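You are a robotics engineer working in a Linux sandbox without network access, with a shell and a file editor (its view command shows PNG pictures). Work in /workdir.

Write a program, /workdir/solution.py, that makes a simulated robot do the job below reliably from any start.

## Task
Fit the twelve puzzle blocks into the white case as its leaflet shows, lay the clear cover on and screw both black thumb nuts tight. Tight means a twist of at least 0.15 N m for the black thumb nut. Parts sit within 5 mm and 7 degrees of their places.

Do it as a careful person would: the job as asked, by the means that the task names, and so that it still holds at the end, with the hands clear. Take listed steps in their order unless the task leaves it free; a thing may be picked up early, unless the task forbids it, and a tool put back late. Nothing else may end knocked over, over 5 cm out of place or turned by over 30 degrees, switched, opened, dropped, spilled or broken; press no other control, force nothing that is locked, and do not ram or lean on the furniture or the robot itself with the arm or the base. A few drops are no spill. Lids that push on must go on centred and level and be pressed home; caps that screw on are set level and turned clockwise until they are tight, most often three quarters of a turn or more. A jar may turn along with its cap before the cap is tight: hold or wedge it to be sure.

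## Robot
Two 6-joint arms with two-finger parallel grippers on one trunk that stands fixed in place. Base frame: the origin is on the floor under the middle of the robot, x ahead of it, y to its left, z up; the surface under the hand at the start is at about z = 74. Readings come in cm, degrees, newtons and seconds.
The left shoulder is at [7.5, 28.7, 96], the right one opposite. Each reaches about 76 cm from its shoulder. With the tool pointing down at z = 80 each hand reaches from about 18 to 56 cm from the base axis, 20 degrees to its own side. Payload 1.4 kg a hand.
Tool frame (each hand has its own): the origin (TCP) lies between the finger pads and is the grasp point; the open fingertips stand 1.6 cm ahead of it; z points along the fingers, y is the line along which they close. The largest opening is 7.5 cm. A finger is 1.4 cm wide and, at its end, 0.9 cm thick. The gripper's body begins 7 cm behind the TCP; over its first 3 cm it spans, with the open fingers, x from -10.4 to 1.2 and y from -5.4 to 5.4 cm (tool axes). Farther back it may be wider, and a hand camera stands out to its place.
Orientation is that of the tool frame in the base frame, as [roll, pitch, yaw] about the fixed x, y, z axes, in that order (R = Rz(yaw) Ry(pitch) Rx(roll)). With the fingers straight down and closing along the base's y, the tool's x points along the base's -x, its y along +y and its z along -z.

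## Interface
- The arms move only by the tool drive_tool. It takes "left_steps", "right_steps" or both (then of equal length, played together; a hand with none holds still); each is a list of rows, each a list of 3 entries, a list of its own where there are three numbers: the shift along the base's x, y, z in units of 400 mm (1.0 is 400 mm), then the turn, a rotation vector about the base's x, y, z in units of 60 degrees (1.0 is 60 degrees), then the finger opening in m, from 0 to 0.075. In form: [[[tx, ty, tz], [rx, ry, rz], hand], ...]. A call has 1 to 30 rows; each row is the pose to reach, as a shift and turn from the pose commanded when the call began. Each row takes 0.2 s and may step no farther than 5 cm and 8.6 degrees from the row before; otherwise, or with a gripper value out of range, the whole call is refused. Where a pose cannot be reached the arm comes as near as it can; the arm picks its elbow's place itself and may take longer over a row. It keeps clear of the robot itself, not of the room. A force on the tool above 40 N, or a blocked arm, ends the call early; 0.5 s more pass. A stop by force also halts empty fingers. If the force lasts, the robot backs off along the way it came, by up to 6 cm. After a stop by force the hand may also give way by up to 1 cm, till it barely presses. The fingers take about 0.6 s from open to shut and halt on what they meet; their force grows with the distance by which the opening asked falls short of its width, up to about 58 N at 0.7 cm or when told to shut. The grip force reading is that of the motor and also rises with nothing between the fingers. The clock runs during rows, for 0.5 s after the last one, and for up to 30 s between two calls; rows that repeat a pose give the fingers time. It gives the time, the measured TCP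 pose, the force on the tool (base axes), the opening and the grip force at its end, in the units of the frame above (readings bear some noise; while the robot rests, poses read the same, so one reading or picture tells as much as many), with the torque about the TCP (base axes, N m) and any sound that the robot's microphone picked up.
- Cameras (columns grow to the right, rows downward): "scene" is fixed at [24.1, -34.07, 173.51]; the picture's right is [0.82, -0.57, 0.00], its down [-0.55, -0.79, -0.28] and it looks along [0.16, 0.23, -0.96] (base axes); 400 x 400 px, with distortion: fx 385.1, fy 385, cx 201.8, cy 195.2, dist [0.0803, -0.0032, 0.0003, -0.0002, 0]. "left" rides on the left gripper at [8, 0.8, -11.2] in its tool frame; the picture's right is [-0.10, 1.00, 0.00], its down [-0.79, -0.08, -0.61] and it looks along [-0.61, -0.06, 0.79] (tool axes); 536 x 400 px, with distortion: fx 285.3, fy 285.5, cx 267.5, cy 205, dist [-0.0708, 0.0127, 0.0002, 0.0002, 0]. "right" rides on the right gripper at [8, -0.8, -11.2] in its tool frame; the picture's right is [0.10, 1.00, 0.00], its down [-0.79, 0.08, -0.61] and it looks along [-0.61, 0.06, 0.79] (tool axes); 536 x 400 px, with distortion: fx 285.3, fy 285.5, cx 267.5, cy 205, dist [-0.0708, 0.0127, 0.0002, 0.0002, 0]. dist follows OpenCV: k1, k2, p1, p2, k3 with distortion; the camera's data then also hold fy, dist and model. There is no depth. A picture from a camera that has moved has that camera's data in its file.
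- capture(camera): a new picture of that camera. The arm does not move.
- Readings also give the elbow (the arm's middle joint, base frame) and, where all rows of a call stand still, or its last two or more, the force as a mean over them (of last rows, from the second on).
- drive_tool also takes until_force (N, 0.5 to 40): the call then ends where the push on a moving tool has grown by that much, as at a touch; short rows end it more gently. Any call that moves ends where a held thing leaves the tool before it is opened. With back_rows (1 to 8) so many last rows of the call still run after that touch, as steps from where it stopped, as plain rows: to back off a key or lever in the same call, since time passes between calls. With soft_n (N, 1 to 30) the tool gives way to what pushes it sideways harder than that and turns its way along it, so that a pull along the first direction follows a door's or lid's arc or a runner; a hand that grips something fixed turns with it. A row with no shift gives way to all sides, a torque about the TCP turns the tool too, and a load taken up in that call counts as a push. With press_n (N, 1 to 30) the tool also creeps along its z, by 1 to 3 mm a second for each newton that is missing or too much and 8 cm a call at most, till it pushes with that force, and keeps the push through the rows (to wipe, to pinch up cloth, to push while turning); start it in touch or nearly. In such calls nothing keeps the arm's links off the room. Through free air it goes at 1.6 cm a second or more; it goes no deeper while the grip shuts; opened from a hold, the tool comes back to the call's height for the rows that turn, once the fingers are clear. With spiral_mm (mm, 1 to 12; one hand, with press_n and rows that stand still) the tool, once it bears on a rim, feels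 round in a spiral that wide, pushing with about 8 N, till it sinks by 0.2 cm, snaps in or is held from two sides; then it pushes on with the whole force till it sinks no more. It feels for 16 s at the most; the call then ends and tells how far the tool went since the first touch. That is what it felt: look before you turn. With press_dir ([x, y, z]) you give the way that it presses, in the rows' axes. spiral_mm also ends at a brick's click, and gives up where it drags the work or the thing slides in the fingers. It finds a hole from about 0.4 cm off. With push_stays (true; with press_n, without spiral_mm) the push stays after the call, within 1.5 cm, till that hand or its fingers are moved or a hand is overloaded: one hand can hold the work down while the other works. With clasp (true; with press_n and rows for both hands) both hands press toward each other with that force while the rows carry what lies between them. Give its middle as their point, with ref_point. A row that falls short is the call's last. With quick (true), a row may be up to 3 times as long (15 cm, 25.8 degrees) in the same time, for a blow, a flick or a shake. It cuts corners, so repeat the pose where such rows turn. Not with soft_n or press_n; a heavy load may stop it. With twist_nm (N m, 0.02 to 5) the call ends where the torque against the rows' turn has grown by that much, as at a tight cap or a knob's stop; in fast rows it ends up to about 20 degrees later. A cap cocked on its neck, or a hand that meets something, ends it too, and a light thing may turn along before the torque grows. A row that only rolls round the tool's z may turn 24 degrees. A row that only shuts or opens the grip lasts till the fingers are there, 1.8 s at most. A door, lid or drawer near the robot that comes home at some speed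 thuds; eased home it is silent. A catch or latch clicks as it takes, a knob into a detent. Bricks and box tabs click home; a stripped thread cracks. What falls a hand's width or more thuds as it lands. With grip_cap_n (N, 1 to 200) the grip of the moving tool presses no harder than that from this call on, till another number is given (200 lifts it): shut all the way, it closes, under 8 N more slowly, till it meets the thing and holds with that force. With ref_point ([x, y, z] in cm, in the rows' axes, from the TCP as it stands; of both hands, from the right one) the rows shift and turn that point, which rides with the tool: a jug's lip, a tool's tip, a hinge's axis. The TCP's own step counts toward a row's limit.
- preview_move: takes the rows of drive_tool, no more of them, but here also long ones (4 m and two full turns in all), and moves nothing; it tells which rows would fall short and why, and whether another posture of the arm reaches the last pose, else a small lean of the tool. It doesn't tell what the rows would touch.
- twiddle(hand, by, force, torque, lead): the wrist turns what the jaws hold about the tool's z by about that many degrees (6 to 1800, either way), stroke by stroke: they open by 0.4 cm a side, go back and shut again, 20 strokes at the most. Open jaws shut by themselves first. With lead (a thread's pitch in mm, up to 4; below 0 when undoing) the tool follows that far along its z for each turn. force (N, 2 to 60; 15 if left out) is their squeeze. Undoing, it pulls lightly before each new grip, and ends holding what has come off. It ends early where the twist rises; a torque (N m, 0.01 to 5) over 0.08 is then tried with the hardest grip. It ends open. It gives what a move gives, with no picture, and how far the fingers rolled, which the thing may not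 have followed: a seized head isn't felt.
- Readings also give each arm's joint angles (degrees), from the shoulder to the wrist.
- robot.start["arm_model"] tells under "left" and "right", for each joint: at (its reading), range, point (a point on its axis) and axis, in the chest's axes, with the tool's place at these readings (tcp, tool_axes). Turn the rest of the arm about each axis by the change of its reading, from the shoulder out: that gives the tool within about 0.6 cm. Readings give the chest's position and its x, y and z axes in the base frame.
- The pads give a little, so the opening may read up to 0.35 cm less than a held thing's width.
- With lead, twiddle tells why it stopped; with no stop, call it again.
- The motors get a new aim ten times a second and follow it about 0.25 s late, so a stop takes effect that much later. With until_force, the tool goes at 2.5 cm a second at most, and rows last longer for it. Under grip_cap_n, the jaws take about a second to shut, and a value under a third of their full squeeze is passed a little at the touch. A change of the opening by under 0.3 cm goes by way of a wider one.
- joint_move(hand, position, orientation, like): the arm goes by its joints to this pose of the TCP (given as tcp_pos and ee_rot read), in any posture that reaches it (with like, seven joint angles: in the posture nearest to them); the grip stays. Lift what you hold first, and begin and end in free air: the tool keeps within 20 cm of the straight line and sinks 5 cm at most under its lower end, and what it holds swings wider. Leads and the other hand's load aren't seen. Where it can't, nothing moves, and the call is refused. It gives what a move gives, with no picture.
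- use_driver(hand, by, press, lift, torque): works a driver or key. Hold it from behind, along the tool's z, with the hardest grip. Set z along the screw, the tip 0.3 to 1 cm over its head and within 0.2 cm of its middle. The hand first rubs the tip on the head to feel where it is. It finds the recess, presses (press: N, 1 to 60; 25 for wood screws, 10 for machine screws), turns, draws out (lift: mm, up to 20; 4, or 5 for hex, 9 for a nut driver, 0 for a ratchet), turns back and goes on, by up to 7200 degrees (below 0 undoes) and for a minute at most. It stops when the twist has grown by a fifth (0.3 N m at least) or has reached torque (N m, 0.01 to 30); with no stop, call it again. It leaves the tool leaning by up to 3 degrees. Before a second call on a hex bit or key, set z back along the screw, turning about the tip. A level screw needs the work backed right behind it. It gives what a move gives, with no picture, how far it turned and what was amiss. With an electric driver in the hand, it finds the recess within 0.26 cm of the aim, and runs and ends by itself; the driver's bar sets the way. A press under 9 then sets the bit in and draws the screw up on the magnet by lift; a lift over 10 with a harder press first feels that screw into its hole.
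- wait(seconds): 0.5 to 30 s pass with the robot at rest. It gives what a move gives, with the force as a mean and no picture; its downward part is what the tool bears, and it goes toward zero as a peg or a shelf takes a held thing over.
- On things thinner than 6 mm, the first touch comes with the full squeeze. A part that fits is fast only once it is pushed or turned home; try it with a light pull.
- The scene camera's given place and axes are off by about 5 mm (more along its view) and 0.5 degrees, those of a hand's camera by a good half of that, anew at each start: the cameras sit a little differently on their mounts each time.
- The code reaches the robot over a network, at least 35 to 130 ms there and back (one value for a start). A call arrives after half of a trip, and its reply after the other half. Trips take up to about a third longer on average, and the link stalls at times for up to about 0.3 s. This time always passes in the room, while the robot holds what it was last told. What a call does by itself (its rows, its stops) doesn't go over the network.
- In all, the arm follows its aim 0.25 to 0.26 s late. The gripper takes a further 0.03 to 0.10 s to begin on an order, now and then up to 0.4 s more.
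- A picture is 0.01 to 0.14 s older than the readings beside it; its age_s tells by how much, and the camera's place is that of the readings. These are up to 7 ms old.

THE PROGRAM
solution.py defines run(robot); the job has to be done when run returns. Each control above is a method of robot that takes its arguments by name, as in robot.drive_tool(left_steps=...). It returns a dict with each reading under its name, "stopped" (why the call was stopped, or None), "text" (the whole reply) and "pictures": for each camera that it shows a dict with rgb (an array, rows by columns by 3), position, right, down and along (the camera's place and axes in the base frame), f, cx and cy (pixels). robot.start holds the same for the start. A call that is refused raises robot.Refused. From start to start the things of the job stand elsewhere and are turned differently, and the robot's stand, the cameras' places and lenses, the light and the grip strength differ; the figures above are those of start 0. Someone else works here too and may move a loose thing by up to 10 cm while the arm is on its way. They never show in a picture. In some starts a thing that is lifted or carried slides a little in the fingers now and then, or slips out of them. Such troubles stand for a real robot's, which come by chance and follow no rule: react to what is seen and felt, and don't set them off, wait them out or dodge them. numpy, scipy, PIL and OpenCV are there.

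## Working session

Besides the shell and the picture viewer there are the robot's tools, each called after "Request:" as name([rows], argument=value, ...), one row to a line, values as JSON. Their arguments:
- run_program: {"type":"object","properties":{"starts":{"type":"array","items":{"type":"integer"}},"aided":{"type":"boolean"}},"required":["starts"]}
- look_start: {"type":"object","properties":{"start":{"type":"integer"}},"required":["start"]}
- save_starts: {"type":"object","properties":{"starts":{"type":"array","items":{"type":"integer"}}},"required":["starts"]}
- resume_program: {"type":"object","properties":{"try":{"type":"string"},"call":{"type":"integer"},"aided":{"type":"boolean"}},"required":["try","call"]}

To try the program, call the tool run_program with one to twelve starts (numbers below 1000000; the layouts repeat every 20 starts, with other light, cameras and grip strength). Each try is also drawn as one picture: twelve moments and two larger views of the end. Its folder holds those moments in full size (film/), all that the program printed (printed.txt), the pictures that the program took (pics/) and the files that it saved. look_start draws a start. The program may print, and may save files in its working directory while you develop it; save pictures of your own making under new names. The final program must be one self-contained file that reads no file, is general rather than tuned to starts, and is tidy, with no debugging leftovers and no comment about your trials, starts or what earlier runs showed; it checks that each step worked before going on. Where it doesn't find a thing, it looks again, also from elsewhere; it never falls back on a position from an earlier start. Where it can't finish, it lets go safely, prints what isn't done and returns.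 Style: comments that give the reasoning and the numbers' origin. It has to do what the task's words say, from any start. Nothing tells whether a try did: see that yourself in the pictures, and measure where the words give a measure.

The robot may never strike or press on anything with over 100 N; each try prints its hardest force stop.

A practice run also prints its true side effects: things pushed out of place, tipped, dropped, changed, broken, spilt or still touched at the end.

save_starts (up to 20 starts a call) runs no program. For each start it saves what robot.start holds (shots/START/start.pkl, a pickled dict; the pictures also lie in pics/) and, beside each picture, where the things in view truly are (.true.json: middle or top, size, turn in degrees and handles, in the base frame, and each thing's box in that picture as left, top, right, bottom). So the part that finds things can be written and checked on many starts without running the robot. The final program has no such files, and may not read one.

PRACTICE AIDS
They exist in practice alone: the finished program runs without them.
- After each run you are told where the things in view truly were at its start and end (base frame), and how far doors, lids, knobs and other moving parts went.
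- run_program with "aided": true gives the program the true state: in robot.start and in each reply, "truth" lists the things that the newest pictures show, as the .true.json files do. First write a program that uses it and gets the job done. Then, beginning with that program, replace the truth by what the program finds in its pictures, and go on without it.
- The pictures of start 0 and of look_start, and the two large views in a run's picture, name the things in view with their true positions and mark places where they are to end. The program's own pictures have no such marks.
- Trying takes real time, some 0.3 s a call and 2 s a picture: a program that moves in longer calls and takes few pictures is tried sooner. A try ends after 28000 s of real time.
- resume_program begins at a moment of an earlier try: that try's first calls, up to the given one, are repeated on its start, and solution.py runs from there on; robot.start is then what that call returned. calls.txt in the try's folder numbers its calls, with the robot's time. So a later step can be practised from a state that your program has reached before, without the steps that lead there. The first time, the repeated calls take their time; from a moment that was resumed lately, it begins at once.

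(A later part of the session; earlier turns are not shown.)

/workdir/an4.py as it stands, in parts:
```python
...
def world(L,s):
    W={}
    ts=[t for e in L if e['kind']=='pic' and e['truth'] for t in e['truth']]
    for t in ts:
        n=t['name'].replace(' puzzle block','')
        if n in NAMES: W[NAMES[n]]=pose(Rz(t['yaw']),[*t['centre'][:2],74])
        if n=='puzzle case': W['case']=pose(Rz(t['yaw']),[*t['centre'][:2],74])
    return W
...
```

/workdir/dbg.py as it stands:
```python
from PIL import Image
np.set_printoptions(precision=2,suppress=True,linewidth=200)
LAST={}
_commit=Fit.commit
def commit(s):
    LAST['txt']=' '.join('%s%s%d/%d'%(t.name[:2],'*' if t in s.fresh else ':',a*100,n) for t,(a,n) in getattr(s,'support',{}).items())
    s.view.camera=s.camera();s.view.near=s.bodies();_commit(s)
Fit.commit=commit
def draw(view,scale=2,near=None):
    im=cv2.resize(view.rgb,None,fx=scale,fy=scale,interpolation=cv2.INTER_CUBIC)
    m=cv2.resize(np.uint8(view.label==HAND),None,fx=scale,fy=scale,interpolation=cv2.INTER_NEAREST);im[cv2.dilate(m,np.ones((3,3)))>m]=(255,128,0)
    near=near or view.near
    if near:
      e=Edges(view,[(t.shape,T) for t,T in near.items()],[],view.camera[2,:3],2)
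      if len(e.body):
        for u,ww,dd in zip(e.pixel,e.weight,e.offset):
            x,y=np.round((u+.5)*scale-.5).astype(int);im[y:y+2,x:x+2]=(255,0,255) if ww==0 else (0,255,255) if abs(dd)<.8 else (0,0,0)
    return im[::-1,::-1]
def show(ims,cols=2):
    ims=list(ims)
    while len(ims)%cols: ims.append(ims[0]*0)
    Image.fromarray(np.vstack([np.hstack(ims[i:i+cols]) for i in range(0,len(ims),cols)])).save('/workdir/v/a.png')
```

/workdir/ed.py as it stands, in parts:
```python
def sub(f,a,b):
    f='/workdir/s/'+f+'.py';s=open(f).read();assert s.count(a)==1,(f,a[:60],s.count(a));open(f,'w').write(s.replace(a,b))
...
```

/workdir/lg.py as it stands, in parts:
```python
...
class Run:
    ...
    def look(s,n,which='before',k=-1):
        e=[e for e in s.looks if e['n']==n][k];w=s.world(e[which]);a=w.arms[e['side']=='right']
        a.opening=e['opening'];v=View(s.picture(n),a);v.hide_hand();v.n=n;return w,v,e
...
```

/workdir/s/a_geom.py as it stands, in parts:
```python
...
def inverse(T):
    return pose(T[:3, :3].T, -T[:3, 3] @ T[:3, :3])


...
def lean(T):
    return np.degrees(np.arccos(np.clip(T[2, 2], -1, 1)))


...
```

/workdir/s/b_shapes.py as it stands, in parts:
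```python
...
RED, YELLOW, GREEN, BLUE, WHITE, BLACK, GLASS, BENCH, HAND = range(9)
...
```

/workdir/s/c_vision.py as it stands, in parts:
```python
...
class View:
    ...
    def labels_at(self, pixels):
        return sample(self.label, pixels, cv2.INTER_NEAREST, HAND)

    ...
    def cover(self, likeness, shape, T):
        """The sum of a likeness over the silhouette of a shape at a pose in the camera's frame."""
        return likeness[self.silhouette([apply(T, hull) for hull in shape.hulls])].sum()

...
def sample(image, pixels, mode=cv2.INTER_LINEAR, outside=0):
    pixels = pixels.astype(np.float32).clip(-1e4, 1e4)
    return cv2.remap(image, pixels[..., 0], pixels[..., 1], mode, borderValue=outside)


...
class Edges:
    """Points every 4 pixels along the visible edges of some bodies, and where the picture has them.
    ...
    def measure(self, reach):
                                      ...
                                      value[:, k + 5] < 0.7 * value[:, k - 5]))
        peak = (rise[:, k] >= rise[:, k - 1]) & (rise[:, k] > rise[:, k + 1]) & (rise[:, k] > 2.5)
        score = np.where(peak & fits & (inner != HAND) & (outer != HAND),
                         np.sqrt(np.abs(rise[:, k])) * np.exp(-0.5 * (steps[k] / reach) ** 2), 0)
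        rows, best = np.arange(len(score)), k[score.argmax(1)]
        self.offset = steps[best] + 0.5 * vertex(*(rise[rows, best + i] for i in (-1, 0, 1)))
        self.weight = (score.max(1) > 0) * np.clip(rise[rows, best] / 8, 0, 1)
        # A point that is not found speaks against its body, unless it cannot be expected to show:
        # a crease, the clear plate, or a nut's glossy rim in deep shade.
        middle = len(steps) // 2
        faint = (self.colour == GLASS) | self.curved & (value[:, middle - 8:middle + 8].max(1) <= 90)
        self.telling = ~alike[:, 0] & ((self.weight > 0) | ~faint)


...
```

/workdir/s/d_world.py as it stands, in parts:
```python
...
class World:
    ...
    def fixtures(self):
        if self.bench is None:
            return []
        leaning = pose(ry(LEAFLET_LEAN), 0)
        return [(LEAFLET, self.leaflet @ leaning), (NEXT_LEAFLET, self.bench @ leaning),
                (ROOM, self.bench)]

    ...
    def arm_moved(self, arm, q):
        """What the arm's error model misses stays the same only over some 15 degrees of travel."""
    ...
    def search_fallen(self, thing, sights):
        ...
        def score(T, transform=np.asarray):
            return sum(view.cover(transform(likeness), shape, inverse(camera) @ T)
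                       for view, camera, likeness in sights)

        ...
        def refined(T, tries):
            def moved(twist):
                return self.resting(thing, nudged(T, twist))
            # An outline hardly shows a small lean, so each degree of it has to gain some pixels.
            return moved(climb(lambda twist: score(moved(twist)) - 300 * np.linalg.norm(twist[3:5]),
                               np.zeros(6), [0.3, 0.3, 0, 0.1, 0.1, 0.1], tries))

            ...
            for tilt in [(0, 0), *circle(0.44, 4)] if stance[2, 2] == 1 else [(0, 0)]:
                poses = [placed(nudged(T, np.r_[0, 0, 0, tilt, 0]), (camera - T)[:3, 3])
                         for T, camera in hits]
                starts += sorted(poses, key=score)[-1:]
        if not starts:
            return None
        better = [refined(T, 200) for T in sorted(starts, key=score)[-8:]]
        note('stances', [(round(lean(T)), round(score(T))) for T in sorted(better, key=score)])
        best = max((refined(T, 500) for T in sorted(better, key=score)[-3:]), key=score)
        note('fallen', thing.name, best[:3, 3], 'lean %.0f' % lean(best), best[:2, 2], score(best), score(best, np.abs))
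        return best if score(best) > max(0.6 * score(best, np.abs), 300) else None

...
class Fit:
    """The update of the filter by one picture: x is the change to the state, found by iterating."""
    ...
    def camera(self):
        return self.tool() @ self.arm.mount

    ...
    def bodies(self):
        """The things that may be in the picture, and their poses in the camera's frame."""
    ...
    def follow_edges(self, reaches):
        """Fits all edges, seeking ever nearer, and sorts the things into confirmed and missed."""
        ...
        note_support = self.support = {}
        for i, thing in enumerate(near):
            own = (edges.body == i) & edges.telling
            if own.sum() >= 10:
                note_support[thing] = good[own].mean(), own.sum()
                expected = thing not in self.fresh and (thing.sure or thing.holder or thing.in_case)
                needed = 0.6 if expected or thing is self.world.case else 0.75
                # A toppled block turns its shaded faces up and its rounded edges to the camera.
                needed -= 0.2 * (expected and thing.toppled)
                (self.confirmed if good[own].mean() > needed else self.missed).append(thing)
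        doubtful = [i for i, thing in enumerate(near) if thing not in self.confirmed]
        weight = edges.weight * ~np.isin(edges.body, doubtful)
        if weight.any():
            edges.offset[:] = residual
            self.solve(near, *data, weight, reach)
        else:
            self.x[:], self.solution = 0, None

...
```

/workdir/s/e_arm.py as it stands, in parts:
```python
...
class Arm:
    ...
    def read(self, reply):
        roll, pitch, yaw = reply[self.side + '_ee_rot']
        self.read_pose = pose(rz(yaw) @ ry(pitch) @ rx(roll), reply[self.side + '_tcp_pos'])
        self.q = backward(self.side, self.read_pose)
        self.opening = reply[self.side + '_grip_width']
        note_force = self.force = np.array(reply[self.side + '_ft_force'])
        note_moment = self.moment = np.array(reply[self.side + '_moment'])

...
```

```bash
cd /workdir; cat t39.py; cat lg.py; cat dev.py; cat nts.py
```

```text
import re,glob,collections
low=[];cs=[]
for d in sorted(glob.glob('runs/027*')+glob.glob('runs/030*')):
    L=open(d+'/notes.txt').read().split('\n');cur=None;phase=''
    for l in L:
        m=re.match(r' *[\d.]+ #(\d+) p(\d+) (.*)',l)
        if not m: continue
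        t=m[3]
        if t.startswith(('MOVE','RIGHT')): cur=t.split()[1][:2];phase='approach';head=t
        elif t.startswith('gripped'): phase='held'
        elif t.startswith(('PLACED','TROUBLE','dragged')): cur=None;phase=''
        elif t.startswith('TURN'): cur=None;phase='turn'
        elif t.startswith('look'):
            for x in t.split()[4:]:
                k=re.match(r'(\w+)([:*])(\d+)/(\d+)',x)
                if not k: continue
                if k[1]==cur: low.append((int(k[3]),d[5:].replace('start',''),int(m[2]),phase,x,head.split('tilt')[-1][:3]))
                if k[1]=='ca' and phase in('held','turn') and int(k[4])>60: cs.append((int(k[3]),d[5:].replace('start',''),int(m[2]),phase,cur,x))
low.sort();print(len(low));print([x[1:] for x in low if x[0]<72])
cs.sort();print(len(cs),[sum(x[0]<t for x in cs) for t in (60,65,70,75,80)]);print([x[1:] for x in cs if x[0]<70])
"""Offline access to a run's log."""
import sys,pickle,glob,json,os
from PIL import Image
for f in sorted(glob.glob('/workdir/s/?_*.py')): exec(compile(open(f).read(),f,'exec'))
exec(open('/workdir/dbg.py').read())
class Run:
    def __init__(s,name):
        s.dir=sorted(glob.glob('/workdir/runs/%s_start%s*'%tuple(name.split('_'))),key=len)[0];s.log=pickle.load(open(s.dir+'/log.pkl','rb'))
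        s.calls=[e for e in s.log if e['kind']=='call'];s.looks=[e for e in s.log if e['kind']=='look']
        s.files=[f for f in sorted(glob.glob(s.dir+'/pics/*.png'),key=lambda f:int(os.path.basename(f).split('_')[0])) if not os.path.basename(f).startswith('000')]
        s.caps=[e for e in s.calls if e['name']=='capture']
    def picture(s,n):
        p=dict(list(s.caps[n-1]['o']['pictures'].values())[0]);p['rgb']=np.array(Image.open(s.files[n-1]).convert('RGB'));return p
    def world(s,snap):
        arms=[]
        for d in snap['arms']:
            a=Arm.__new__(Arm);a.__dict__.update({k:(v.copy() if hasattr(v,'copy') else v) for k,v in d.items()});arms.append(a)
        w=World(arms);w.leaflet=snap['leaflet'];w.bench=snap.get('bench')
        if snap['P'] is not None: w.P=snap['P'].astype(float)
        for n,d in snap['things'].items():
            w.things[n].__dict__.update(d);w.things[n].holder={None:None,'left':arms[0],'right':arms[1]}[d['holder']]
        return w
    def look(s,n,which='before',k=-1):
        e=[e for e in s.looks if e['n']==n][k];w=s.world(e[which]);a=w.arms[e['side']=='right']
        a.opening=e['opening'];v=View(s.picture(n),a);v.hide_hand();v.n=n;return w,v,e
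    def overlay(s,n,scale=2):
        w,v,e=s.look(n,'after');f=Fit(w,v);v.camera=f.camera();v.near=f.bodies();im=np.ascontiguousarray(draw(v,scale))
        cv2.putText(im,str(n),(4,16),0,.55,(255,255,0),2);return im
    def crop(s,n,scale=2,half=(130,110)):
        w,v,e=s.look(n,'after');im=s.overlay(n,scale);u=(v.size-v.project(apply(inverse(v.arm.mount),np.array([0,0,2.5]))))*scale
        h=np.array(half)*scale;im=np.pad(im,((500,500),(500,500),(0,0)));x,y=(u+500).astype(int);im=np.ascontiguousarray(im[y-int(h[1]):y+int(h[1]),x-int(h[0]):x+int(h[0])])
        cv2.putText(im,str(n),(4,16),0,.55,(255,255,0),2);return im
# ---- development wrapper (not part of the final program)
import pickle, time, traceback, copy, sys
np.set_printoptions(precision=2, suppress=True, linewidth=200)
DEV = dict(log=[], pics=0, t0=time.time(), job=None, lines=[], time=0, truth=None)
def note(*a):
    DEV['lines'].append('%6.1f #%d p%d ' % (DEV['time'], DEV.get('calls', 0), DEV['pics']) + ' '.join(str(x) for x in a))
class Spy:
    def __init__(s, robot):
        s.r = robot; s.start = robot.start; s.Refused = robot.Refused
    def __getattr__(s, name):
        def call(**kw):
            o = getattr(s.r, name)(**kw)
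            DEV['calls'] = DEV.get('calls', 0) + 1
            DEV['time'] = o.get('time', DEV['time'])
            if name == 'capture': DEV['pics'] += 1
            if o.get('truth'): DEV['truth'] = o['truth']
            e = {k: v for k, v in o.items() if k != 'pictures'}
            if o.get('pictures'): e['pictures'] = {c: {k: v for k, v in p.items() if k != 'rgb'} for c, p in o['pictures'].items()}
            DEV['log'].append(dict(kind='call', n=DEV['calls'], pic=DEV['pics'], name=name, kw=kw, o=e))
            if o.get('stopped'): note('STOPPED', name, o['stopped'])
            return o
        return call
def snapshot(w):
    return dict(P=w.P.astype(np.float32), leaflet=w.leaflet, bench=w.bench,
                arms=[{k: copy.deepcopy(v) for k, v in vars(a).items() if k != 'robot'} for a in w.arms],
                things={n: dict({k: copy.deepcopy(v) for k, v in vars(t).items() if k not in ('shape', 'holder', 'seen_in', 'grasp')}, holder=t.holder and t.holder.side) for n, t in w.things.items()})
_vinit = View.__init__
def vinit(s, picture, arm):
    _vinit(s, picture, arm); s.n = DEV['pics']
View.__init__ = vinit
_commit = Fit.commit
def commit(s):
    DEV['txt'] = ' '.join('%s%s%d/%d' % (t.name[:2], '*' if t in s.fresh else ':', a * 100, n) for t, (a, n) in getattr(s, 'support', {}).items())
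    _commit(s)
Fit.commit = commit
_observe = World.observe
def observe(w, view, *a, **k):
    before = snapshot(w); t = time.process_time(); r = _observe(w, view, *a, **k)
    DEV['log'].append(dict(kind='look', n=view.n, side=view.arm.side, q=view.q, opening=view.opening, args=(a, k), before=before, after=dict(snapshot(w), P=None)))
    note('look', view.n, view.arm.side[0], a or k or '', '%.1fs' % (time.process_time() - t), DEV['txt'])
    return r
World.observe = observe
def dump():
    pickle.dump(DEV['log'], open('log.pkl', 'wb')); open('notes.txt', 'w').write('\n'.join(DEV['lines']) + '\n')
def wrapped(body):
    def run(robot):
        try: body(Spy(robot))
        except Exception: note(traceback.format_exc()); print(traceback.format_exc()[-900:])
        finally: dump(); print('sim %.0f real %.0f cpu %.0f pics %d' % (DEV['time'], time.time() - DEV['t0'], time.process_time(), DEV['pics']))
    return run
def twist_off(self, thing, goal):
    twist = gap(goal, inverse(self.case.local) @ thing.pose)
    return np.r_[10 * twist[:3], np.degrees(twist[3:])]
Job.twist_off = twist_off
"""nt.py RUN KEY FROM_PIC TO_PIC: compact notes"""
import sys,re,glob
run,key,a,b=sys.argv[1:5];d=sorted(glob.glob('runs/%s_start%s*'%tuple(run.split('_'))),key=len)[0]
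out=''
for l in open(d+'/notes.txt'):
    m=re.match(r' *[\d.]+ #(\d+) p(\d+) (.*)',l)
    if not m or not int(a)<=int(m[2])<=int(b): continue
    t=m[3]
    if t.startswith('look'): out+=' %s%s[%s]'%(m[2],t.split()[2],' '.join(x for x in t.split()[4:] if any(x.startswith(k) for k in key.split(',')) or '*' in x))
    elif t.startswith('lined'): out+=' ~'+t.split()[-1]
    elif not t.startswith('STOPPED'): out+='\n#%s %s'%(m[1],re.sub(r'\s+',' ',t)[:110])
print(out)
```

```bash
cd /workdir; cat s/f_plan.py
```

```text
# ------------------------------------------------------------------------------------ planning

def hand_points(opening):
    """Points over the hand in the tool frame, each with the room that it needs round it.

    The fingers are taken 1.4 cm wide and 0.7 cm thick at least, which is what they feel like.
    From 1 cm above the tip, their sloping backs catch on things 1.1 cm sooner than it looks.
    """
    points = []
    for z in TIP, 1.25, 0.9, 0.55, 0.1, -0.4, -1, -2, -3, -4, -5, -6:
        back, thickness = (np.interp(-z, -FINGER[:, 0], FINGER[:, i]) for i in (1, 3))
        back = min(back - 1.2 * (z < 0.6), -0.7)
        for x in np.linspace(back, 0.7, 7 if -1 < z < 0.6 else 4):
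            points += [[x, s * (opening / 2 + y), z, 0.15 * max(0, -z - 1)]
                       for s in (-1, 1) for y in (0, max(thickness, 0.7))]
    palm = grid(np.linspace(-10.4, 1.2, 5), np.linspace(-5.4, 5.4, 5), [-7, -10], [0.7])
    # The camera's housing was felt out against the bench; it is given 0.8 cm more.
    camera = [[8.5, -1.5, -12.3, 2.5], [8.5, 1.5, -12.3, 2.5], [4, 0, -13, 3]]
    motor = [[-4.4, 0, -13, 5.5], [-4.4, 0, -17, 5.5]]
    return np.vstack([points, palm.reshape(-1, 4), camera, motor])


HAND_SHUT = hand_points(0)
HAND_GROWTH = hand_points(1) - HAND_SHUT


PARKED_HAND = Shape(BLACK, [[[-11, -6, -30], [11, 6, 2]]])
# The robot keeps its hands off its own trunk: mostly behind x = 9, and never ahead of x = 15.
TRUNK = Shape(WHITE, [[[-20, -40, 0], [9, 40, 22]]])


def parking(arm, bench):
    """Out of the other arm's way. The rack leaves less room on the left than there is on the right."""
    y = -38 if arm.side == 'right' else 24 if bench is None else np.clip(bench[1, 3] + 35, 24, 42)
    return pose(rz(bearing([22, y] - SHOULDERS[arm.side][:2])) @ DOWN, (22, y, 97))


class Obstacles:
    """Everything that an arm has to keep clear of, but for some things."""

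    def __init__(self, world, arm, without=()):
        other = world.arms[arm is world.arms[0]]
        self.bodies = world.fixtures() + world.solids(without) + [
            (PARKED_HAND, parking(other, world.bench)), (TRUNK, level(0, 0, TABLE))]
        self.inverses = [inverse(T) for _, T in self.bodies]
        self.middles = np.array([T[:3, 3] for _, T in self.bodies])
        self.radii = np.array([shape.radius + np.abs([shape.low[2], shape.high[2]]).max()
                               for shape, _ in self.bodies])

    def room(self, points, needed=0, most=2.0):
        """The least distance from some points to any obstacle, up to most."""
        needed = np.broadcast_to(needed, len(points))
        near = np.linalg.norm(points[:, None] - self.middles, axis=2) - needed[:, None] \
            < self.radii + most
        for i in np.nonzero(near.any(0))[0]:
            local = apply(self.inverses[i], points[near[:, i]])
            most = min(most, (self.bodies[i][0].distances(local) - needed[near[:, i]]).min())
        return most

    def clearance(self, arm, q, tool, opening, load=None):
        """Room left round an arm in a pose. A load is a set of points in the tool frame."""
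        hand = HAND_SHUT + opening * HAND_GROWTH
        elbow, pitch, yaw = joint_points(arm.side, q + arm.errors[:6])
        points = np.vstack([apply(tool, hand[:, :3]), np.linspace(elbow, pitch, 5), yaw])
        needed = np.r_[hand[:, 3], [5.0] * 6]
        if load is not None:
            points, needed = np.vstack([points, apply(tool, load)]), np.r_[needed, np.zeros(len(load))]
        return min(self.room(points, needed), (points[:, 2] - needed).min() - TABLE)

    def lowest(self, arm, tool, opening):
        """How far above a tool pose the fingers have to stay, to open without touching anything."""
        q, height = backward(arm.side, tool), 0
        while height < 3:
            lack = 0.08 - self.clearance(arm, q, shifted(tool, height * UP), opening)
            if lack < 0.005:
                break
            height += max(lack, 0.1)
        return height

    def route(self, arm, goal, opening, load):
        """Joint readings for a way to a tool pose that keeps 1.5 cm of room, or None.

        Ways are grown from both ends till they meet: first up, then back, and then at random.
        """
        points = None if load is None else apply(load.local, surface_points(load.shape))
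        ends = [(arm.q, arm.pose), (arm.joints_for(goal), goal)]
        # Near either end the room can be no more than it is there.
        rooms = [self.clearance(arm, q, T, opening, points) - 0.15 for q, T in ends]

        def free(q):
            T = arm.true_pose(q, arm.errors)
            needed = min(1.5, *(room + 0.1 * distance(T, end) for room, (_, end) in zip(rooms, ends)))
            return self.clearance(arm, q, T, opening, points) >= needed

        def passable(a, b):
            checks = np.linspace(a, b, 2 * len(joint_line(arm.side, a, b)))[1:]
            return all(map(free, [*checks[3::5], *checks]))

        def straightened(corners):
            path = []
            while len(corners) > 1:
                k = next((k for k in range(len(corners) - 1, 1, -1) if passable(corners[0], corners[k])), 1)
                path += joint_line(arm.side, corners[0], corners[k])
                corners = corners[k:]
            return path

        if joint_margin(ends[1][0]) < 1 or rooms[1] < -0.4:
            return None
        if passable(arm.q, ends[1][0]):
            return joint_line(arm.side, arm.q, ends[1][0])
        trees, random = [[[q]] for q, _ in ends], np.random.default_rng(int(abs(arm.q.sum()) * 1e3))
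        for k in range(800):
            tree, other = trees[k % 2], trees[1 - k % 2]
            way = tree[-1 if k < 10 else random.integers(len(tree))]
            T = arm.true_pose(way[-1], arm.errors)
            back = unit((SHOULDERS[arm.side] - T[:3, 3]) * [1, 1, 0])
            step = np.r_[2.5 * UP if k < 4 else 5 * back if k < 10 else 2 * back + UP, 0, 0, 0]
            q = arm.joints_for(nudged(T, step + (k >= 10) * random.normal(0, [3, 3, 2, 0.1, 0.1, 0.4])))
            if joint_margin(q) > 2 and passable(way[-1], q):
                tree.append(way + [q])
                for rest in sorted(other, key=lambda rest: np.linalg.norm(rest[-1] - q))[:3]:
                    if passable(q, rest[-1]):
                        return straightened((tree[-1] + rest[::-1])[::-1 if k % 2 else 1])
        return None


class Grasp:
    """A way to hold a thing: the tool's pose in the thing's frame, and the width between the pads."""

    def __init__(self, shape, middle, width, yaw, tilt, depth, cost):
        R = rz(yaw) @ ry(-tilt) @ DOWN
        # The pads are to meet the thing round that middle, with their lowest corner at that depth.
        corner = R @ [0.57 * np.sign(tilt), 0, TIP]
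        sideways = (R @ [-0.15, 0, TIP - 0.3])[:2]
        self.tool = pose(R, [*(middle - sideways), shape.high[2] - depth - corner[2]])
        self.width, self.yaw, self.tilt, self.depth = width, yaw, tilt, depth
        self.cost = cost + (tilt / 25) ** 2
        self.opening, self.release = min(width + 1.4, 7.5), width + 0.5

    def holds(self, opening):
        """The pads give, so the opening reads up to 0.35 cm under the width."""
        return self.width - 0.6 < opening < self.width + 0.3

    def clears(self, block):
        return all(block.distances(apply(self.tool, (HAND_SHUT + w * HAND_GROWTH)[:, :3])).min() > 0.12
                   for w in (self.width + 0.3, self.opening))


TILTS = (0, 12, -12, -24, 22, 32, 42, 52)       # leaning the fingers outward adds 20 cm of reach


def bite(tilt):
    """How deep the fingers go down a block: little, as they cannot follow it into a full case."""
    return np.clip(0.7 + (abs(tilt) - 12) / 60, 0.7, 1.2)


def block_grasps(block):
    """Grasps across every straight run of cells."""
    for yaw in 0, 90, 180, 270:
        turn = rz(yaw)[:2, :2]
        cells = np.round(block.cells @ turn, 2)         # x along the pads, y from pad to pad
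        runs = set()
        for x, y in cells:
            line = set(cells[cells[:, 0] == x, 1])
            low = high = y
            while round(low - CELL, 2) in line:
                low = round(low - CELL, 2)
            while round(high + CELL, 2) in line:
                high = round(high + CELL, 2)
            runs.add((x, low, high))
        for x, low, high in sorted(runs):
            width = high - low + CELL - 0.1
            for shift, tilt in itertools.product((0, -0.3, 0.3), TILTS if width < 7 else ()):
                off_centre = abs(x + shift - cells[:, 0].mean())
                yield Grasp(block, turn @ [x + shift, (low + high) / 2], width, yaw, tilt, bite(tilt),
                            0.25 * off_centre ** 2 + abs(shift) + 0.3 * (width > 6))


@functools.cache
def grasps_for(shape):
    if isinstance(shape, Block):
        return [grasp for grasp in block_grasps(shape) if grasp.clears(shape)]
    if shape is NUT:
        return [Grasp(NUT, np.zeros(2), NUT_WIDTH, yaw, tilt, 0.9, 0)
                for yaw in range(0, 360, 15) for tilt in TILTS]
    return [Grasp(COVER, np.zeros(2), 4.4 if yaw % 180 else 1.4, yaw, tilt, 1.4, 0)
            for yaw in (0, 90, 180, 270) for tilt in TILTS]


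def righting_grasps(block, T):
    """Grasps by which the hand can swing a toppled block a quarter turn toward upright."""
    if lean(T) > 125:
        # Overturned, it is taken from its underside, with the hand leaning well over.
        grasps = [copy.copy(grasp) for grasp in grasps_for(block) if not -20 < grasp.tilt < 40]
        for grasp in grasps:
            grasp.tool = pose(np.diag([1, 1, -1]), BLOCK_HEIGHT * UP) @ grasp.tool @ np.diag([1, -1, 1, 1])
        return grasps
    # On a side, it is taken across its thickness, down to the middle of a highest cell.
    along = unit(np.cross(T[2, :3], UP))
    standing = np.c_[along, -UP, np.cross(UP, along)]
    cells = np.c_[block.cells, np.full(5, BLOCK_HEIGHT / 2)]
    heights, grasps = cells @ standing[:, 2], []
    for cell, yaw, tilt in itertools.product(cells[heights > heights.max() - 0.4], (0, 180), TILTS):
        off_centre = abs((cell - cells.mean(0)) @ along)
        grasp = Grasp(block, np.zeros(2), BLOCK_HEIGHT, yaw, tilt, 1.1, off_centre / 4)
        grasp.tool = pose(standing, cell - 0.9 * standing[:, 2]) @ grasp.tool
        grasps.append(grasp)
    return grasps


def joint_strain(q):
    """What speaks against a posture. A nearly straight elbow has no reach left to correct with."""
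    if joint_margin(q) < 3 or q[2] < 29:
        return np.inf
    return (max(0, 20 - joint_margin(q)) / 12) ** 2 + (max(0, 43 - q[2]) / 6) ** 2


def strain(arm, tool, rearmost=15.5):
    """What speaks against working at a tool pose and above it; infinite if it is out of reach."""
    rear = (apply(tool, HAND_SHUT[:, :3])[:, 0] - HAND_SHUT[:, 3]).min()
    return (max(joint_strain(arm.joints_for(shifted(tool, up * UP))) for up in (0, 4.5))
            + (max(0, rearmost - rear) / 2) ** 2)


def least_strain(arm, tool):
    """A quick guess at the strain that errs on the low side."""
    return joint_strain(arm.joints_for(tool))


def cheapest(options, guess, cost, limit=np.inf):
    """The least cost under a limit and its option, or (limit, None). Guesses must be low."""
    best = None
    for bound, option in sorted(((guess(*option), option) for option in options), key=lambda pair: pair[0]):
        if bound >= limit:
            break
        found = cost(*option)
        if found < limit:
            limit, best = found, option
    return limit, best


def leaving(thing, spot, room=0.1):
    """The tool's pose for leaving a held thing at a spot on the bench.

    One that was taken askew is levelled only as far as the hand stays off the bench. It then falls flat.
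    """
    tool, hand = spot @ inverse(thing.local), HAND_SHUT + (thing.holder.opening + 0.8) * HAND_GROWTH
    lowest = np.vstack([apply(thing.local, thing.shape.corners), hand[hand[:, 2] > 0, :3]])
    hand[:, 3] += np.where(hand[:, 2] < -6.5, room, 0.1)
    while (apply(tool, hand[:, :3])[:, 2] - hand[:, 3]).min() < TABLE and lean(tool) < 170:
        tool = nudged(tool, np.r_[0, 0, 0, 0.03 * unit(np.cross(UP, tool[:3, 2]))])
        tool = shifted(tool, (TABLE + 0.15 - apply(tool, lowest)[:, 2].min()) * UP)
    return tool


def drawn_back(tool):
    """Clear of a thing that rests on the lower finger, with too little rise to tip it back up."""
    return shifted(tool, tool[:3, 2] * [-3, -3, -1])


class Planner:
    """Chooses the arm and the grasp for a thing, and a stop on the bench if one grasp will not do."""

    def __init__(self, world, thing, failed=(), without=()):
        self.world, self.thing, self.failed = world, thing, failed
        self.obstacles = {arm: Obstacles(world, arm, [thing, *without]) for arm in world.arms}
        grasps = righting_grasps(thing.shape, thing.pose) if thing.toppled else grasps_for(thing.shape)
        self.holds = list(itertools.product(world.arms, grasps))

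    @staticmethod
    def guess(arm, grasp, T):
        return grasp.cost / 2 + least_strain(arm, T @ grasp.tool)

    def on_bench(self, arm, grasp, T):
        """Cost of taking or leaving the thing at a pose."""
        tool = T @ grasp.tool
        room = self.obstacles[arm].clearance(arm, backward(arm.side, tool), tool, grasp.opening)
        if room < 0.2:
            return np.inf
        return (grasp.cost / 2 + strain(arm, tool) + (max(0, 0.7 - room) / 0.4) ** 2
                + self.distrust(arm, grasp))

    def distrust(self, arm, grasp):
        """Holds like those that led to trouble are tried last."""
        return sum(0.7 + 0.7 * (other.tilt == grasp.tilt) + (other is grasp)
                   for thing, hand, other in self.failed
                   if thing is self.thing and hand is arm and other.yaw == grasp.yaw)

    def in_case(self, arm, grasp, T):
        """Cost of leaving the thing at a pose. The less it has to drop, the better."""
        tool = T @ grasp.tool
        height = self.obstacles[arm].lowest(arm, tool, grasp.release)
        if height > 1.25:
            return np.inf
        # A leaning hand sees the case at a flat angle.
        return grasp.cost / 2 + strain(arm, tool) + 1.5 * height ** 2 + (max(grasp.tilt, 0) / 18) ** 2

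    def few_best(self, poses, cost):
        """(cost, arm, grasp) of the ten best holds that differ in arm, heading or tilt."""
        groups = {}
        for (arm, grasp), T in itertools.product(self.holds, poses):
            groups.setdefault((arm, grasp.yaw, grasp.tilt), []).append((arm, grasp, T))
        best = []
        for group in sorted(groups.values(), key=lambda group: group[0][1].tilt ** 2):
            found, option = cheapest(group, self.guess, cost, best[9][0] if len(best) > 9 else np.inf)
            if option:
                best = sorted(best + [(found, *option[:2])], key=lambda entry: entry[0])[:10]
        return best

    def room_at(self, T):
        """Room round the thing if it lay at a pose."""
        return self.obstacles[self.world.arms[0]].room(apply(T, footprint(self.thing.shape) + 0.6 * UP))

    def stops(self):
        """Free poses on the front part of the bench."""
        spots = grid(np.arange(-28, -6, 3), np.arange(-28, 29, 3.5), [0]).reshape(-1, 3)
        poses = [level(*spot, yaw) for spot in apply(self.world.bench, spots) for yaw in range(0, 360, 30)]
        return [T for T in poses if self.room_at(T) > 1]

    def next_move(self, goals):
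        """(arm, grasp, where to, whether that is a goal), or None if the thing cannot be taken."""
        here = self.thing.local
        least, move = cheapest(
            [(*hold, goal) for hold in self.holds for goal in goals],
            lambda arm, grasp, T: self.guess(arm, grasp, here) + self.guess(arm, grasp, T),
            lambda arm, grasp, T: self.on_bench(arm, grasp, here) + self.in_case(arm, grasp, T))
        if least < 3.5:
            return *move, True
        first, second = self.few_best([here], self.on_bench), self.few_best(goals, self.in_case)

        def via(T, cost):
            legs = [cheapest(holds, lambda known, arm, grasp: known + self.guess(arm, grasp, T),
                             lambda known, arm, grasp: known + cost(arm, grasp, T))
                    for holds in (first, second)]
            # The first leg needs no precision, so it counts for less. Where no second leg is to
            # be had, a stop near the case is still a step forward.
            return (2 + 0.5 * legs[0][0] + min(legs[1][0], 50 + distance(T, goals[0]))
                    + distance(T, here) / 100), legs[0][1]

        _, stop = cheapest([(T,) for T in self.stops()], lambda T: via(T, self.guess)[0],
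                           lambda T: via(T, self.on_bench)[0] - 0.3, least)
        if stop:
            return *via(stop[0], self.on_bench)[1][1:], stop[0], False
        return move and (*move, True)

    def any_hold(self, T):
        """(arm, grasp) to take the thing with if it lay at a pose, or None."""
        return cheapest(self.holds, lambda *hold: self.guess(*hold, T),
                        lambda *hold: self.on_bench(*hold, T))[1]

    def any_drag(self):
        """(arm, tool pose, shift) to draw a block along with the shut fingertips, or None.

        They bear on the far edge of a cell: any nearer, and the bench's friction would tip it over.
        """
        block, here = self.thing.shape, self.thing.local
        if not isinstance(block, Block) or self.thing.in_case:
            return None
        cells, options = apply(here, np.c_[block.cells, np.full(5, BLOCK_HEIGHT - 0.7)]), []
        for arm, turn, tilt, length, cell in itertools.product(
                self.world.arms, (0, 15, -15, 30, -30, 60, -60, 90, -90), (12, 32, 40, 44, 48, 52),
                (3.5, 7), cells):
            yaw = bearing(cell - SHOULDERS[arm.side]) + turn
            R, ahead = tool_at(0, 0, 0, yaw, tilt)[:3, :3], rz(yaw)[:, 0]
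            options.append((arm, pose(R, cell + 1.1 * ahead - R @ [0.57, 0, TIP]), -length * ahead))

        def guess(arm, tool, way):
            off_centre = (tool[:3, 3] - cells.mean(0)) @ tool[:3, 1]
            return (least_strain(arm, tool) + off_centre ** 2 / 2 + ((180 - lean(tool)) / 35) ** 2
                    + 5 / np.linalg.norm(way))

        def cost(arm, tool, way):
            end = shifted(here, way)
            for share in 1, 0.5, 0:
                T = shifted(tool, share * way)
                if (self.obstacles[arm].clearance(arm, backward(arm.side, T), T, 0) < 0.15
                        or share and self.room_at(shifted(here, share * way)) < 0.2):
                    return np.inf
            if end[0, 3] < self.world.bench[0, 3] - 30:
                return np.inf
            # Where no one drag is enough, the one that brings it nearest is a step forward.
            hold = self.any_hold(end)
            return (guess(arm, tool, way) + strain(arm, tool) / 2 + strain(arm, shifted(tool, way)) / 2
                    + (min(self.on_bench(*hold, end), 10) / 2 if hold else
                       np.linalg.norm(end[:3, 3] - SHOULDERS[arm.side])))

        return cheapest(options, guess, cost)[1]

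    def resting_place(self, arm, shun=None):
        """A free pose on the bench for the thing as an arm is holding it, away from another thing."""
        thing, origin = self.thing, level(0, 0, TABLE)
        # A hand that lies low finds more places if it stays above the height of the other blocks.
        holds = [inverse(origin) @ leaving(thing, origin, room) for room in (0.1, BLOCK_HEIGHT + 0.4)]

        def guess(tool):
            return (least_strain(arm, tool) + distance(tool, arm.pose) / 20
                    + angle_between(tool, arm.pose) / 120 + lean(tool @ thing.local) / 5)

        def cost(tool):
            room = min(self.obstacles[arm].clearance(arm, backward(arm.side, T), T, arm.opening + 0.8)
                       for T in (tool, drawn_back(tool), shifted(tool, 3.8 * UP)))
            if room < -0.1:
                return np.inf
            return guess(tool) + strain(arm, drawn_back(tool), 18) + 3 * max(0, 0.5 - room) ** 0.5

        _, best = cheapest([(T @ hold,) for T in self.stops() for hold in holds
                            if not shun or distance(T, shun.local) > 22], guess, cost)
        if best is None:
            raise Trouble('there is no place to put down the %s' % thing.name)
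        return best[0] @ thing.local

    def strokes(self):
        """The arm, the grasp and the falling headings, 8 degrees apart, for turning a nut."""
        options = []
        for arm, tilt in itertools.product(self.world.arms, (0, 8, 16)):
            grasp = Grasp(NUT, np.zeros(2), NUT_WIDTH, 0, tilt, 0.8, 0)
            middle = self.thing.local[:3, 3]
            yaws = bearing(middle - SHOULDERS[arm.side]) + np.arange(96, -97, -8)
            costs = np.array([self.on_bench(arm, grasp, level(*middle, yaw)) for yaw in yaws])
            for n, first in itertools.product((21, 16, 11, 8), range(len(yaws))):
                if first + n <= len(yaws):
                    options.append((costs[first:first + n].max() + 42 / n + tilt / 10,
                                    arm, grasp, yaws[first:first + n]))
        cost, *best = min(options, key=lambda option: option[0])
        if cost == np.inf:
            raise Trouble('the %s cannot be turned where it is' % self.thing.name)
        return best
```

```bash
cd /workdir; export OMP_NUM_THREADS=1; python3 t39.py; cat > t40.py <<'EOF'
exec(open('lg.py').read())
def note(*a): pass
def stats(run,n,name):
    r=Run(run);w,v,e=r.look(n,'before');w.arm_moved(v.arm,v.q)
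    f=Fit(w,v);f.follow_edges((8,5,3,2))
    near=f.bodies();cam=f.camera()
    E=Edges(v,[(t.shape,T) for t,T in near.items()],[(s,inverse(cam)@T) for s,T in w.fixtures()[:2]],cam[2,:3],2)
    t=[t for t in near if t.name.startswith(name)][0];i=list(near).index(t)
    own=(E.body==i)&E.telling
    ins=sample(np.float32(v.rgb),E.pixel[:,None]+2.5*E.normal[:,None])[:,0];out=sample(np.float32(v.rgb),E.pixel[:,None]-2.5*E.normal[:,None])[:,0]
    print(run,n,name,f.support.get(t))
    for k in np.nonzero(own&(E.weight==0))[0][::3]: print('  ',E.pixel[k].round(),ins[k].round(),out[k].round(),v.labels_at(E.pixel[k][None,None]+2.5*E.normal[k])[0,0],E.behind[k])
stats('030_81',139,'W');stats('030_81',142,'W');stats('030_90',192,'ca')
EOF
python3 t40.py
```

```text
3922
[('030_91', 113, 'approach', 'Z:0/51', ' 0 '), ('030_81', 139, 'approach', 'W:46/41', ' 52'), ('030_81', 142, 'approach', 'W:48/41', ' 52'), ('030_95', 34, 'held', 'I:53/13', 'RIG'), ('030_95', 31, 'approach', 'I:54/72', 'RIG'), ('030_95', 32, 'approach', 'I:56/87', 'RIG'), ('027_64', 46, 'held', 'P:61/49', ' 0 '), ('030_86', 81, 'held', 'L:62/40', ' 0 '), ('027_75', 238, 'held', 'co:64/34', ' 0 '), ('030_81', 146, 'approach', 'W:64/34', ' 52'), ('030_86', 160, 'held', 'W:64/39', ' 12'), ('030_86', 150, 'approach', 'W:67/87', ' 48'), ('030_87', 129, 'held', 'W:67/56', ' -1'), ('030_81', 141, 'approach', 'W:68/61', ' 52'), ('030_86', 151, 'approach', 'W:68/87', ' 48'), ('030_81', 147, 'approach', 'W:70/34', ' 52'), ('030_86', 149, 'approach', 'W:70/85', ' 48'), ('030_93', 79, 'held', 'L:70/60', ' 32'), ('027_79', 45, 'approach', 'V:71/52', ' -1'), ('027_79', 192, 'held', 'fi:71/28', ' 32'), ('027_79', 193, 'held', 'fi:71/28', ' 32'), ('030_81', 150, 'held', 'W:71/38', ' 52'), ('030_86', 143, 'held', 'N:71/39', '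 0 '), ('030_95', 171, 'held', 'N:71/35', ' 0 '), ('030_98', 30, 'held', 'P:71/46', ' 0 ')]
3243 [6, 11, 28, 64, 163]
[('027_76', 131, 'held', 'U', 'ca:55/63'), ('027_45', 212, 'turn', None, 'ca:56/82'), ('027_45', 213, 'turn', None, 'ca:56/79'), ('030_90', 192, 'held', 'fi', 'ca:56/148'), ('027_45', 214, 'turn', None, 'ca:58/78'), ('027_45', 215, 'turn', None, 'ca:59/77'), ('030_90', 205, 'held', 'fi', 'ca:62/148'), ('027_45', 211, 'turn', None, 'ca:63/86'), ('027_75', 263, 'held', 'se', 'ca:63/68'), ('027_76', 107, 'held', 'F', 'ca:63/63'), ('030_90', 204, 'held', 'fi', 'ca:64/145'), ('030_85', 213, 'held', 'se', 'ca:65/187'), ('030_91', 120, 'held', 'Z', 'ca:65/67'), ('027_74', 160, 'held', 'se', 'ca:66/112'), ('027_75', 259, 'held', 'se', 'ca:66/81'), ('030_81', 178, 'held', 'se', 'ca:66/112'), ('027_72', 135, 'held', 'W', 'ca:67/135'), ('027_75', 262, 'held', 'se', 'ca:67/79'), ('030_90', 178, 'turn', None, 'ca:67/112'), ('027_74', 158, 'held', 'se', 'ca:68/119'), ('030_81', 177, 'held', 'se', 'ca:68/116'), ('030_85', 219, 'held', 'se', 'ca:68/83'), ('030_86', 222, 'turn', None, 'ca:68/100'), ('030_80', 169, 'held', 'fi', 'ca:69/76'), ('030_81', 175, 'held', 'se', 'ca:69/118'), ('030_85', 224, 'turn', None, 'ca:69/112'), ('030_86', 223, 'turn', None, 'ca:69/88'), ('030_86', 235, 'turn', None, 'ca:69/82')]
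030_81 139 W (np.float64(0.4634146341463415), np.int64(41))
   [318. 128.] [ 7. 24.  3.] [24. 32. 16.] 5 7
   [305. 125.] [ 4. 19.  2.] [23. 30. 18.] 5 7
   [293. 126.] [ 8. 21.  5.] [19. 29. 13.] 5 7
   [277. 119.] [ 5. 20.  1.] [15. 24. 11.] 5 7
   [265. 120.] [ 2. 16.  1.] [11. 20.  8.] 5 7
   [245. 111.] [13. 40.  4.] [12. 27.  4.] 2 7
   [233. 112.] [14. 38.  4.] [15. 28.  9.] 2 7
030_81 142 W (np.float64(0.4878048780487805), np.int64(41))
   [314. 127.] [ 6. 25.  1.] [26. 33. 21.] 2 7
   [303. 128.] [ 6. 20.  1.] [19. 26. 15.] 5 7
   [286. 121.] [ 7. 30.  3.] [20. 28. 14.] 2 7
   [275. 122.] [ 4. 18.  2.] [15. 21. 11.] 5 7
   [264. 123.] [ 4. 16.  1.] [ 9. 14.  4.] 5 7
030_90 192 ca (np.float64(0.5608108108108109), np.int64(148))
   [360. 128.] [82. 72. 63.] [106.  92.  76.] 7 4
   [320. 132.] [77. 70. 61.] [72. 65. 57.] 5 4
   [300. 134.] [79. 72. 64.] [69. 63. 55.] 7 4
   [280. 136.] [77. 69. 61.] [68. 61. 53.] 5 4
   [268. 137.] [79. 72. 64.] [71. 64. 55.] 7 4
   [256. 138.] [77. 70. 61.] [69. 62. 54.] 7 4
   [244. 139.] [77. 71. 62.] [66. 59. 51.] 7 4
   [178. 146.] [98. 87. 74.] [141. 125. 103.] 7 4
   [340. 146.] [96. 92. 81.] [89. 86. 77.] 7 4
   [260. 149.] [92. 84. 75.] [81. 75. 67.] 7 4
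   [202. 155.] [100.  93.  81.] [136. 127. 114.] 7 4
   [213. 179.] [116. 115. 104.] [117. 116. 106.] 7 4
   [224. 178.] [108. 106.  97.] [109. 108.  98.] 7 4
   [311. 170.] [89. 88. 80.] [83. 82. 74.] 7 4
   [323. 169.] [95. 93. 84.] [92. 90. 81.] 7 4
   [335. 168.] [96. 93. 83.] [90. 89. 79.] 7 4
```

```bash
cd /workdir; export OMP_NUM_THREADS=1; cat ed.py; cat > e41.py <<'EOF'
exec(open('ed.py').read())
sub('s/c_vision.py','''        # a crease, the clear plate, or a nut's glossy rim in deep shade.
        middle = len(steps) // 2
        faint = (self.colour == GLASS) | self.curved & (value[:, middle - 8:middle + 8].max(1) <= 90)
''','''        # a crease, the clear plate, a nut's glossy rim in shade, or paint too dark to have a hue.
        middle = len(steps) // 2
        dark = np.select([self.curved, self.colour <= BLUE], [90, 45])
        faint = (self.colour == GLASS) | (value[:, middle - 8:middle + 8].max(1) <= dark)
''')
sub('s/d_world.py','''                needed -= 0.2 * (expected and thing.toppled)
''','''                needed -= 0.2 * (expected and thing.toppled)
                # Under the cover, the inner edges of the case are dimmed.
                needed -= 0.1 * (expected and thing is self.world.case and self.world.cover.in_case)
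''')
sub('s/d_world.py','''        best = max((refined(T, 500) for T in sorted(better, key=score)[-3:]), key=score)
''','''        # The straight block is nearly square across, so in a near tie it is taken to be upright.
        best = max((refined(T, 500) for T in sorted(better, key=score)[-3:]),
                   key=lambda T: score(T) * (1 + 0.02 * (lean(T) < 30)))
''')
EOF
python3 e41.py; python3 t40.py | grep 030; python3 nts.py 030_95 I 20 45; grep -n "stances" runs/030_start95/notes.txt
```

```text
def sub(f,a,b):
    f='/workdir/s/'+f+'.py';s=open(f).read();assert s.count(a)==1,(f,a[:60],s.count(a));open(f,'w').write(s.replace(a,b))
def between(f,a,b,new):
    f='/workdir/s/'+f+'.py';s=open(f).read();assert s.count(a)==1,(f,a,s.count(a));i=s.index(a);j=s.index(b,i+1) if b else len(s);open(f,'w').write(s[:i]+new+s[j:])
030_81 139 W (np.float64(0.4634146341463415), np.int64(41))
030_81 142 W (np.float64(0.4878048780487805), np.int64(41))
030_90 192 ca (np.float64(0.5608108108108109), np.int64(148))
 20l[I:87/108] 21l[I:100/48] 22l[I:100/47] 23l[I:100/56]
#54 stances [(18, 6693), (18, 6693), (85, 6925), (85, 6925), (94, 6933), (94, 6933), (2, 7032), (2, 7032)]
#54 fallen I [65.4 31.32 74.09] lean 2 [-0.03 0.03] 7084.0 7602.0
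#54 MOVE I left w 0 yaw 1 tilt 48 drag [-3.5 -0.08 -0. ] 24l[I:89/98] 25l[I:100/89] ~3.45 26l[I:100/81] ~0.94
#61 down [ 2.82 -0.29 4.67]
#62 dragged [7.4 0.03 3.97] [0.8 1.6 1. ] 27l[I:81/69] 28l[I:100/34] 29l[I:100/35] 30l[I:100/33]
#70 stances [(22, 5617), (22, 5617), (87, 5773), (87, 5773), (84, 5790), (84, 5790), (1, 5793), (1, 5793)]
#70 fallen I [61.64 31.65 74.78] lean 84 [ 0.93 -0.34] 5815.0 6569.0
#70 RIGHT I 84 ('left', -12) 31l[I:54/72] 32l[I:56/87] ~0.55
#75 down [ 0.24 -0.64 -0.52]
#76 gripped 1.39 33l[I:92/81] 34l[I:53/13] 35l[I:100/75] 36l[I:100/52] 37l[I:100/50] 38l[I:100/24]
#92 stances [(11, 6458), (11, 6458), (87, 6684), (87, 6684), (95, 6761), (95, 6761), (0, 6796), (0, 6796)]
#92 fallen I [55.4 25.37 74.01] lean 0 [0. 0.] 6826.0 7224.0
#92 MOVE I left w 1.5 yaw 270 tilt 12 None 39l[I:100/65] 40l[I:100/41] ~1.17
#97 down [ 0.92 -0.19 -0.18]
#98 gripped 1.38 41l[I:100/36] 42l[I:100/35] 43l[I:100/35] ~1.52 44l[I:100/35] ~0.93 45l[I:100/35] ~0.61
27: 144.6 #54 p23 stances [(18, 6693), (18, 6693), (85, 6925), (85, 6925), (94, 6933), (94, 6933), (2, 7032), (2, 7032)]
41: 191.8 #70 p30 stances [(22, 5617), (22, 5617), (87, 5773), (87, 5773), (84, 5790), (84, 5790), (1, 5793), (1, 5793)]
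55: 245.4 #92 p38 stances [(11, 6458), (11, 6458), (87, 6684), (87, 6684), (95, 6761), (95, 6761), (0, 6796), (0, 6796)]Traceback (most recent call last):
  File "/workdir/e41.py", line 2, in <module>
    sub('s/c_vision.py','''        # a crease, the clear plate, or a nut's glossy rim in deep shade.
    ~~~^^^^^^^^^^^^^^^^^^^^^^^^^^^^^^^^^^^^^^^^^^^^^^^^^^^^^^^^^^^^^^^^^^^^^^^^^^^^^^^^^^^^^^^^^^^^^
            middle = len(steps) // 2
            ^^^^^^^^^^^^^^^^^^^^^^^^
    ...<4 lines>...
            faint = (self.colour == GLASS) | (value[:, middle - 8:middle + 8].max(1) <= dark)
            ^^^^^^^^^^^^^^^^^^^^^^^^^^^^^^^^^^^^^^^^^^^^^^^^^^^^^^^^^^^^^^^^^^^^^^^^^^^^^^^^^
    ''')
    ^^^^
  File "<string>", line 2, in sub
FileNotFoundError: [Errno 2] No such file or directory: '/workdir/s/s/c_vision.py.py'
```

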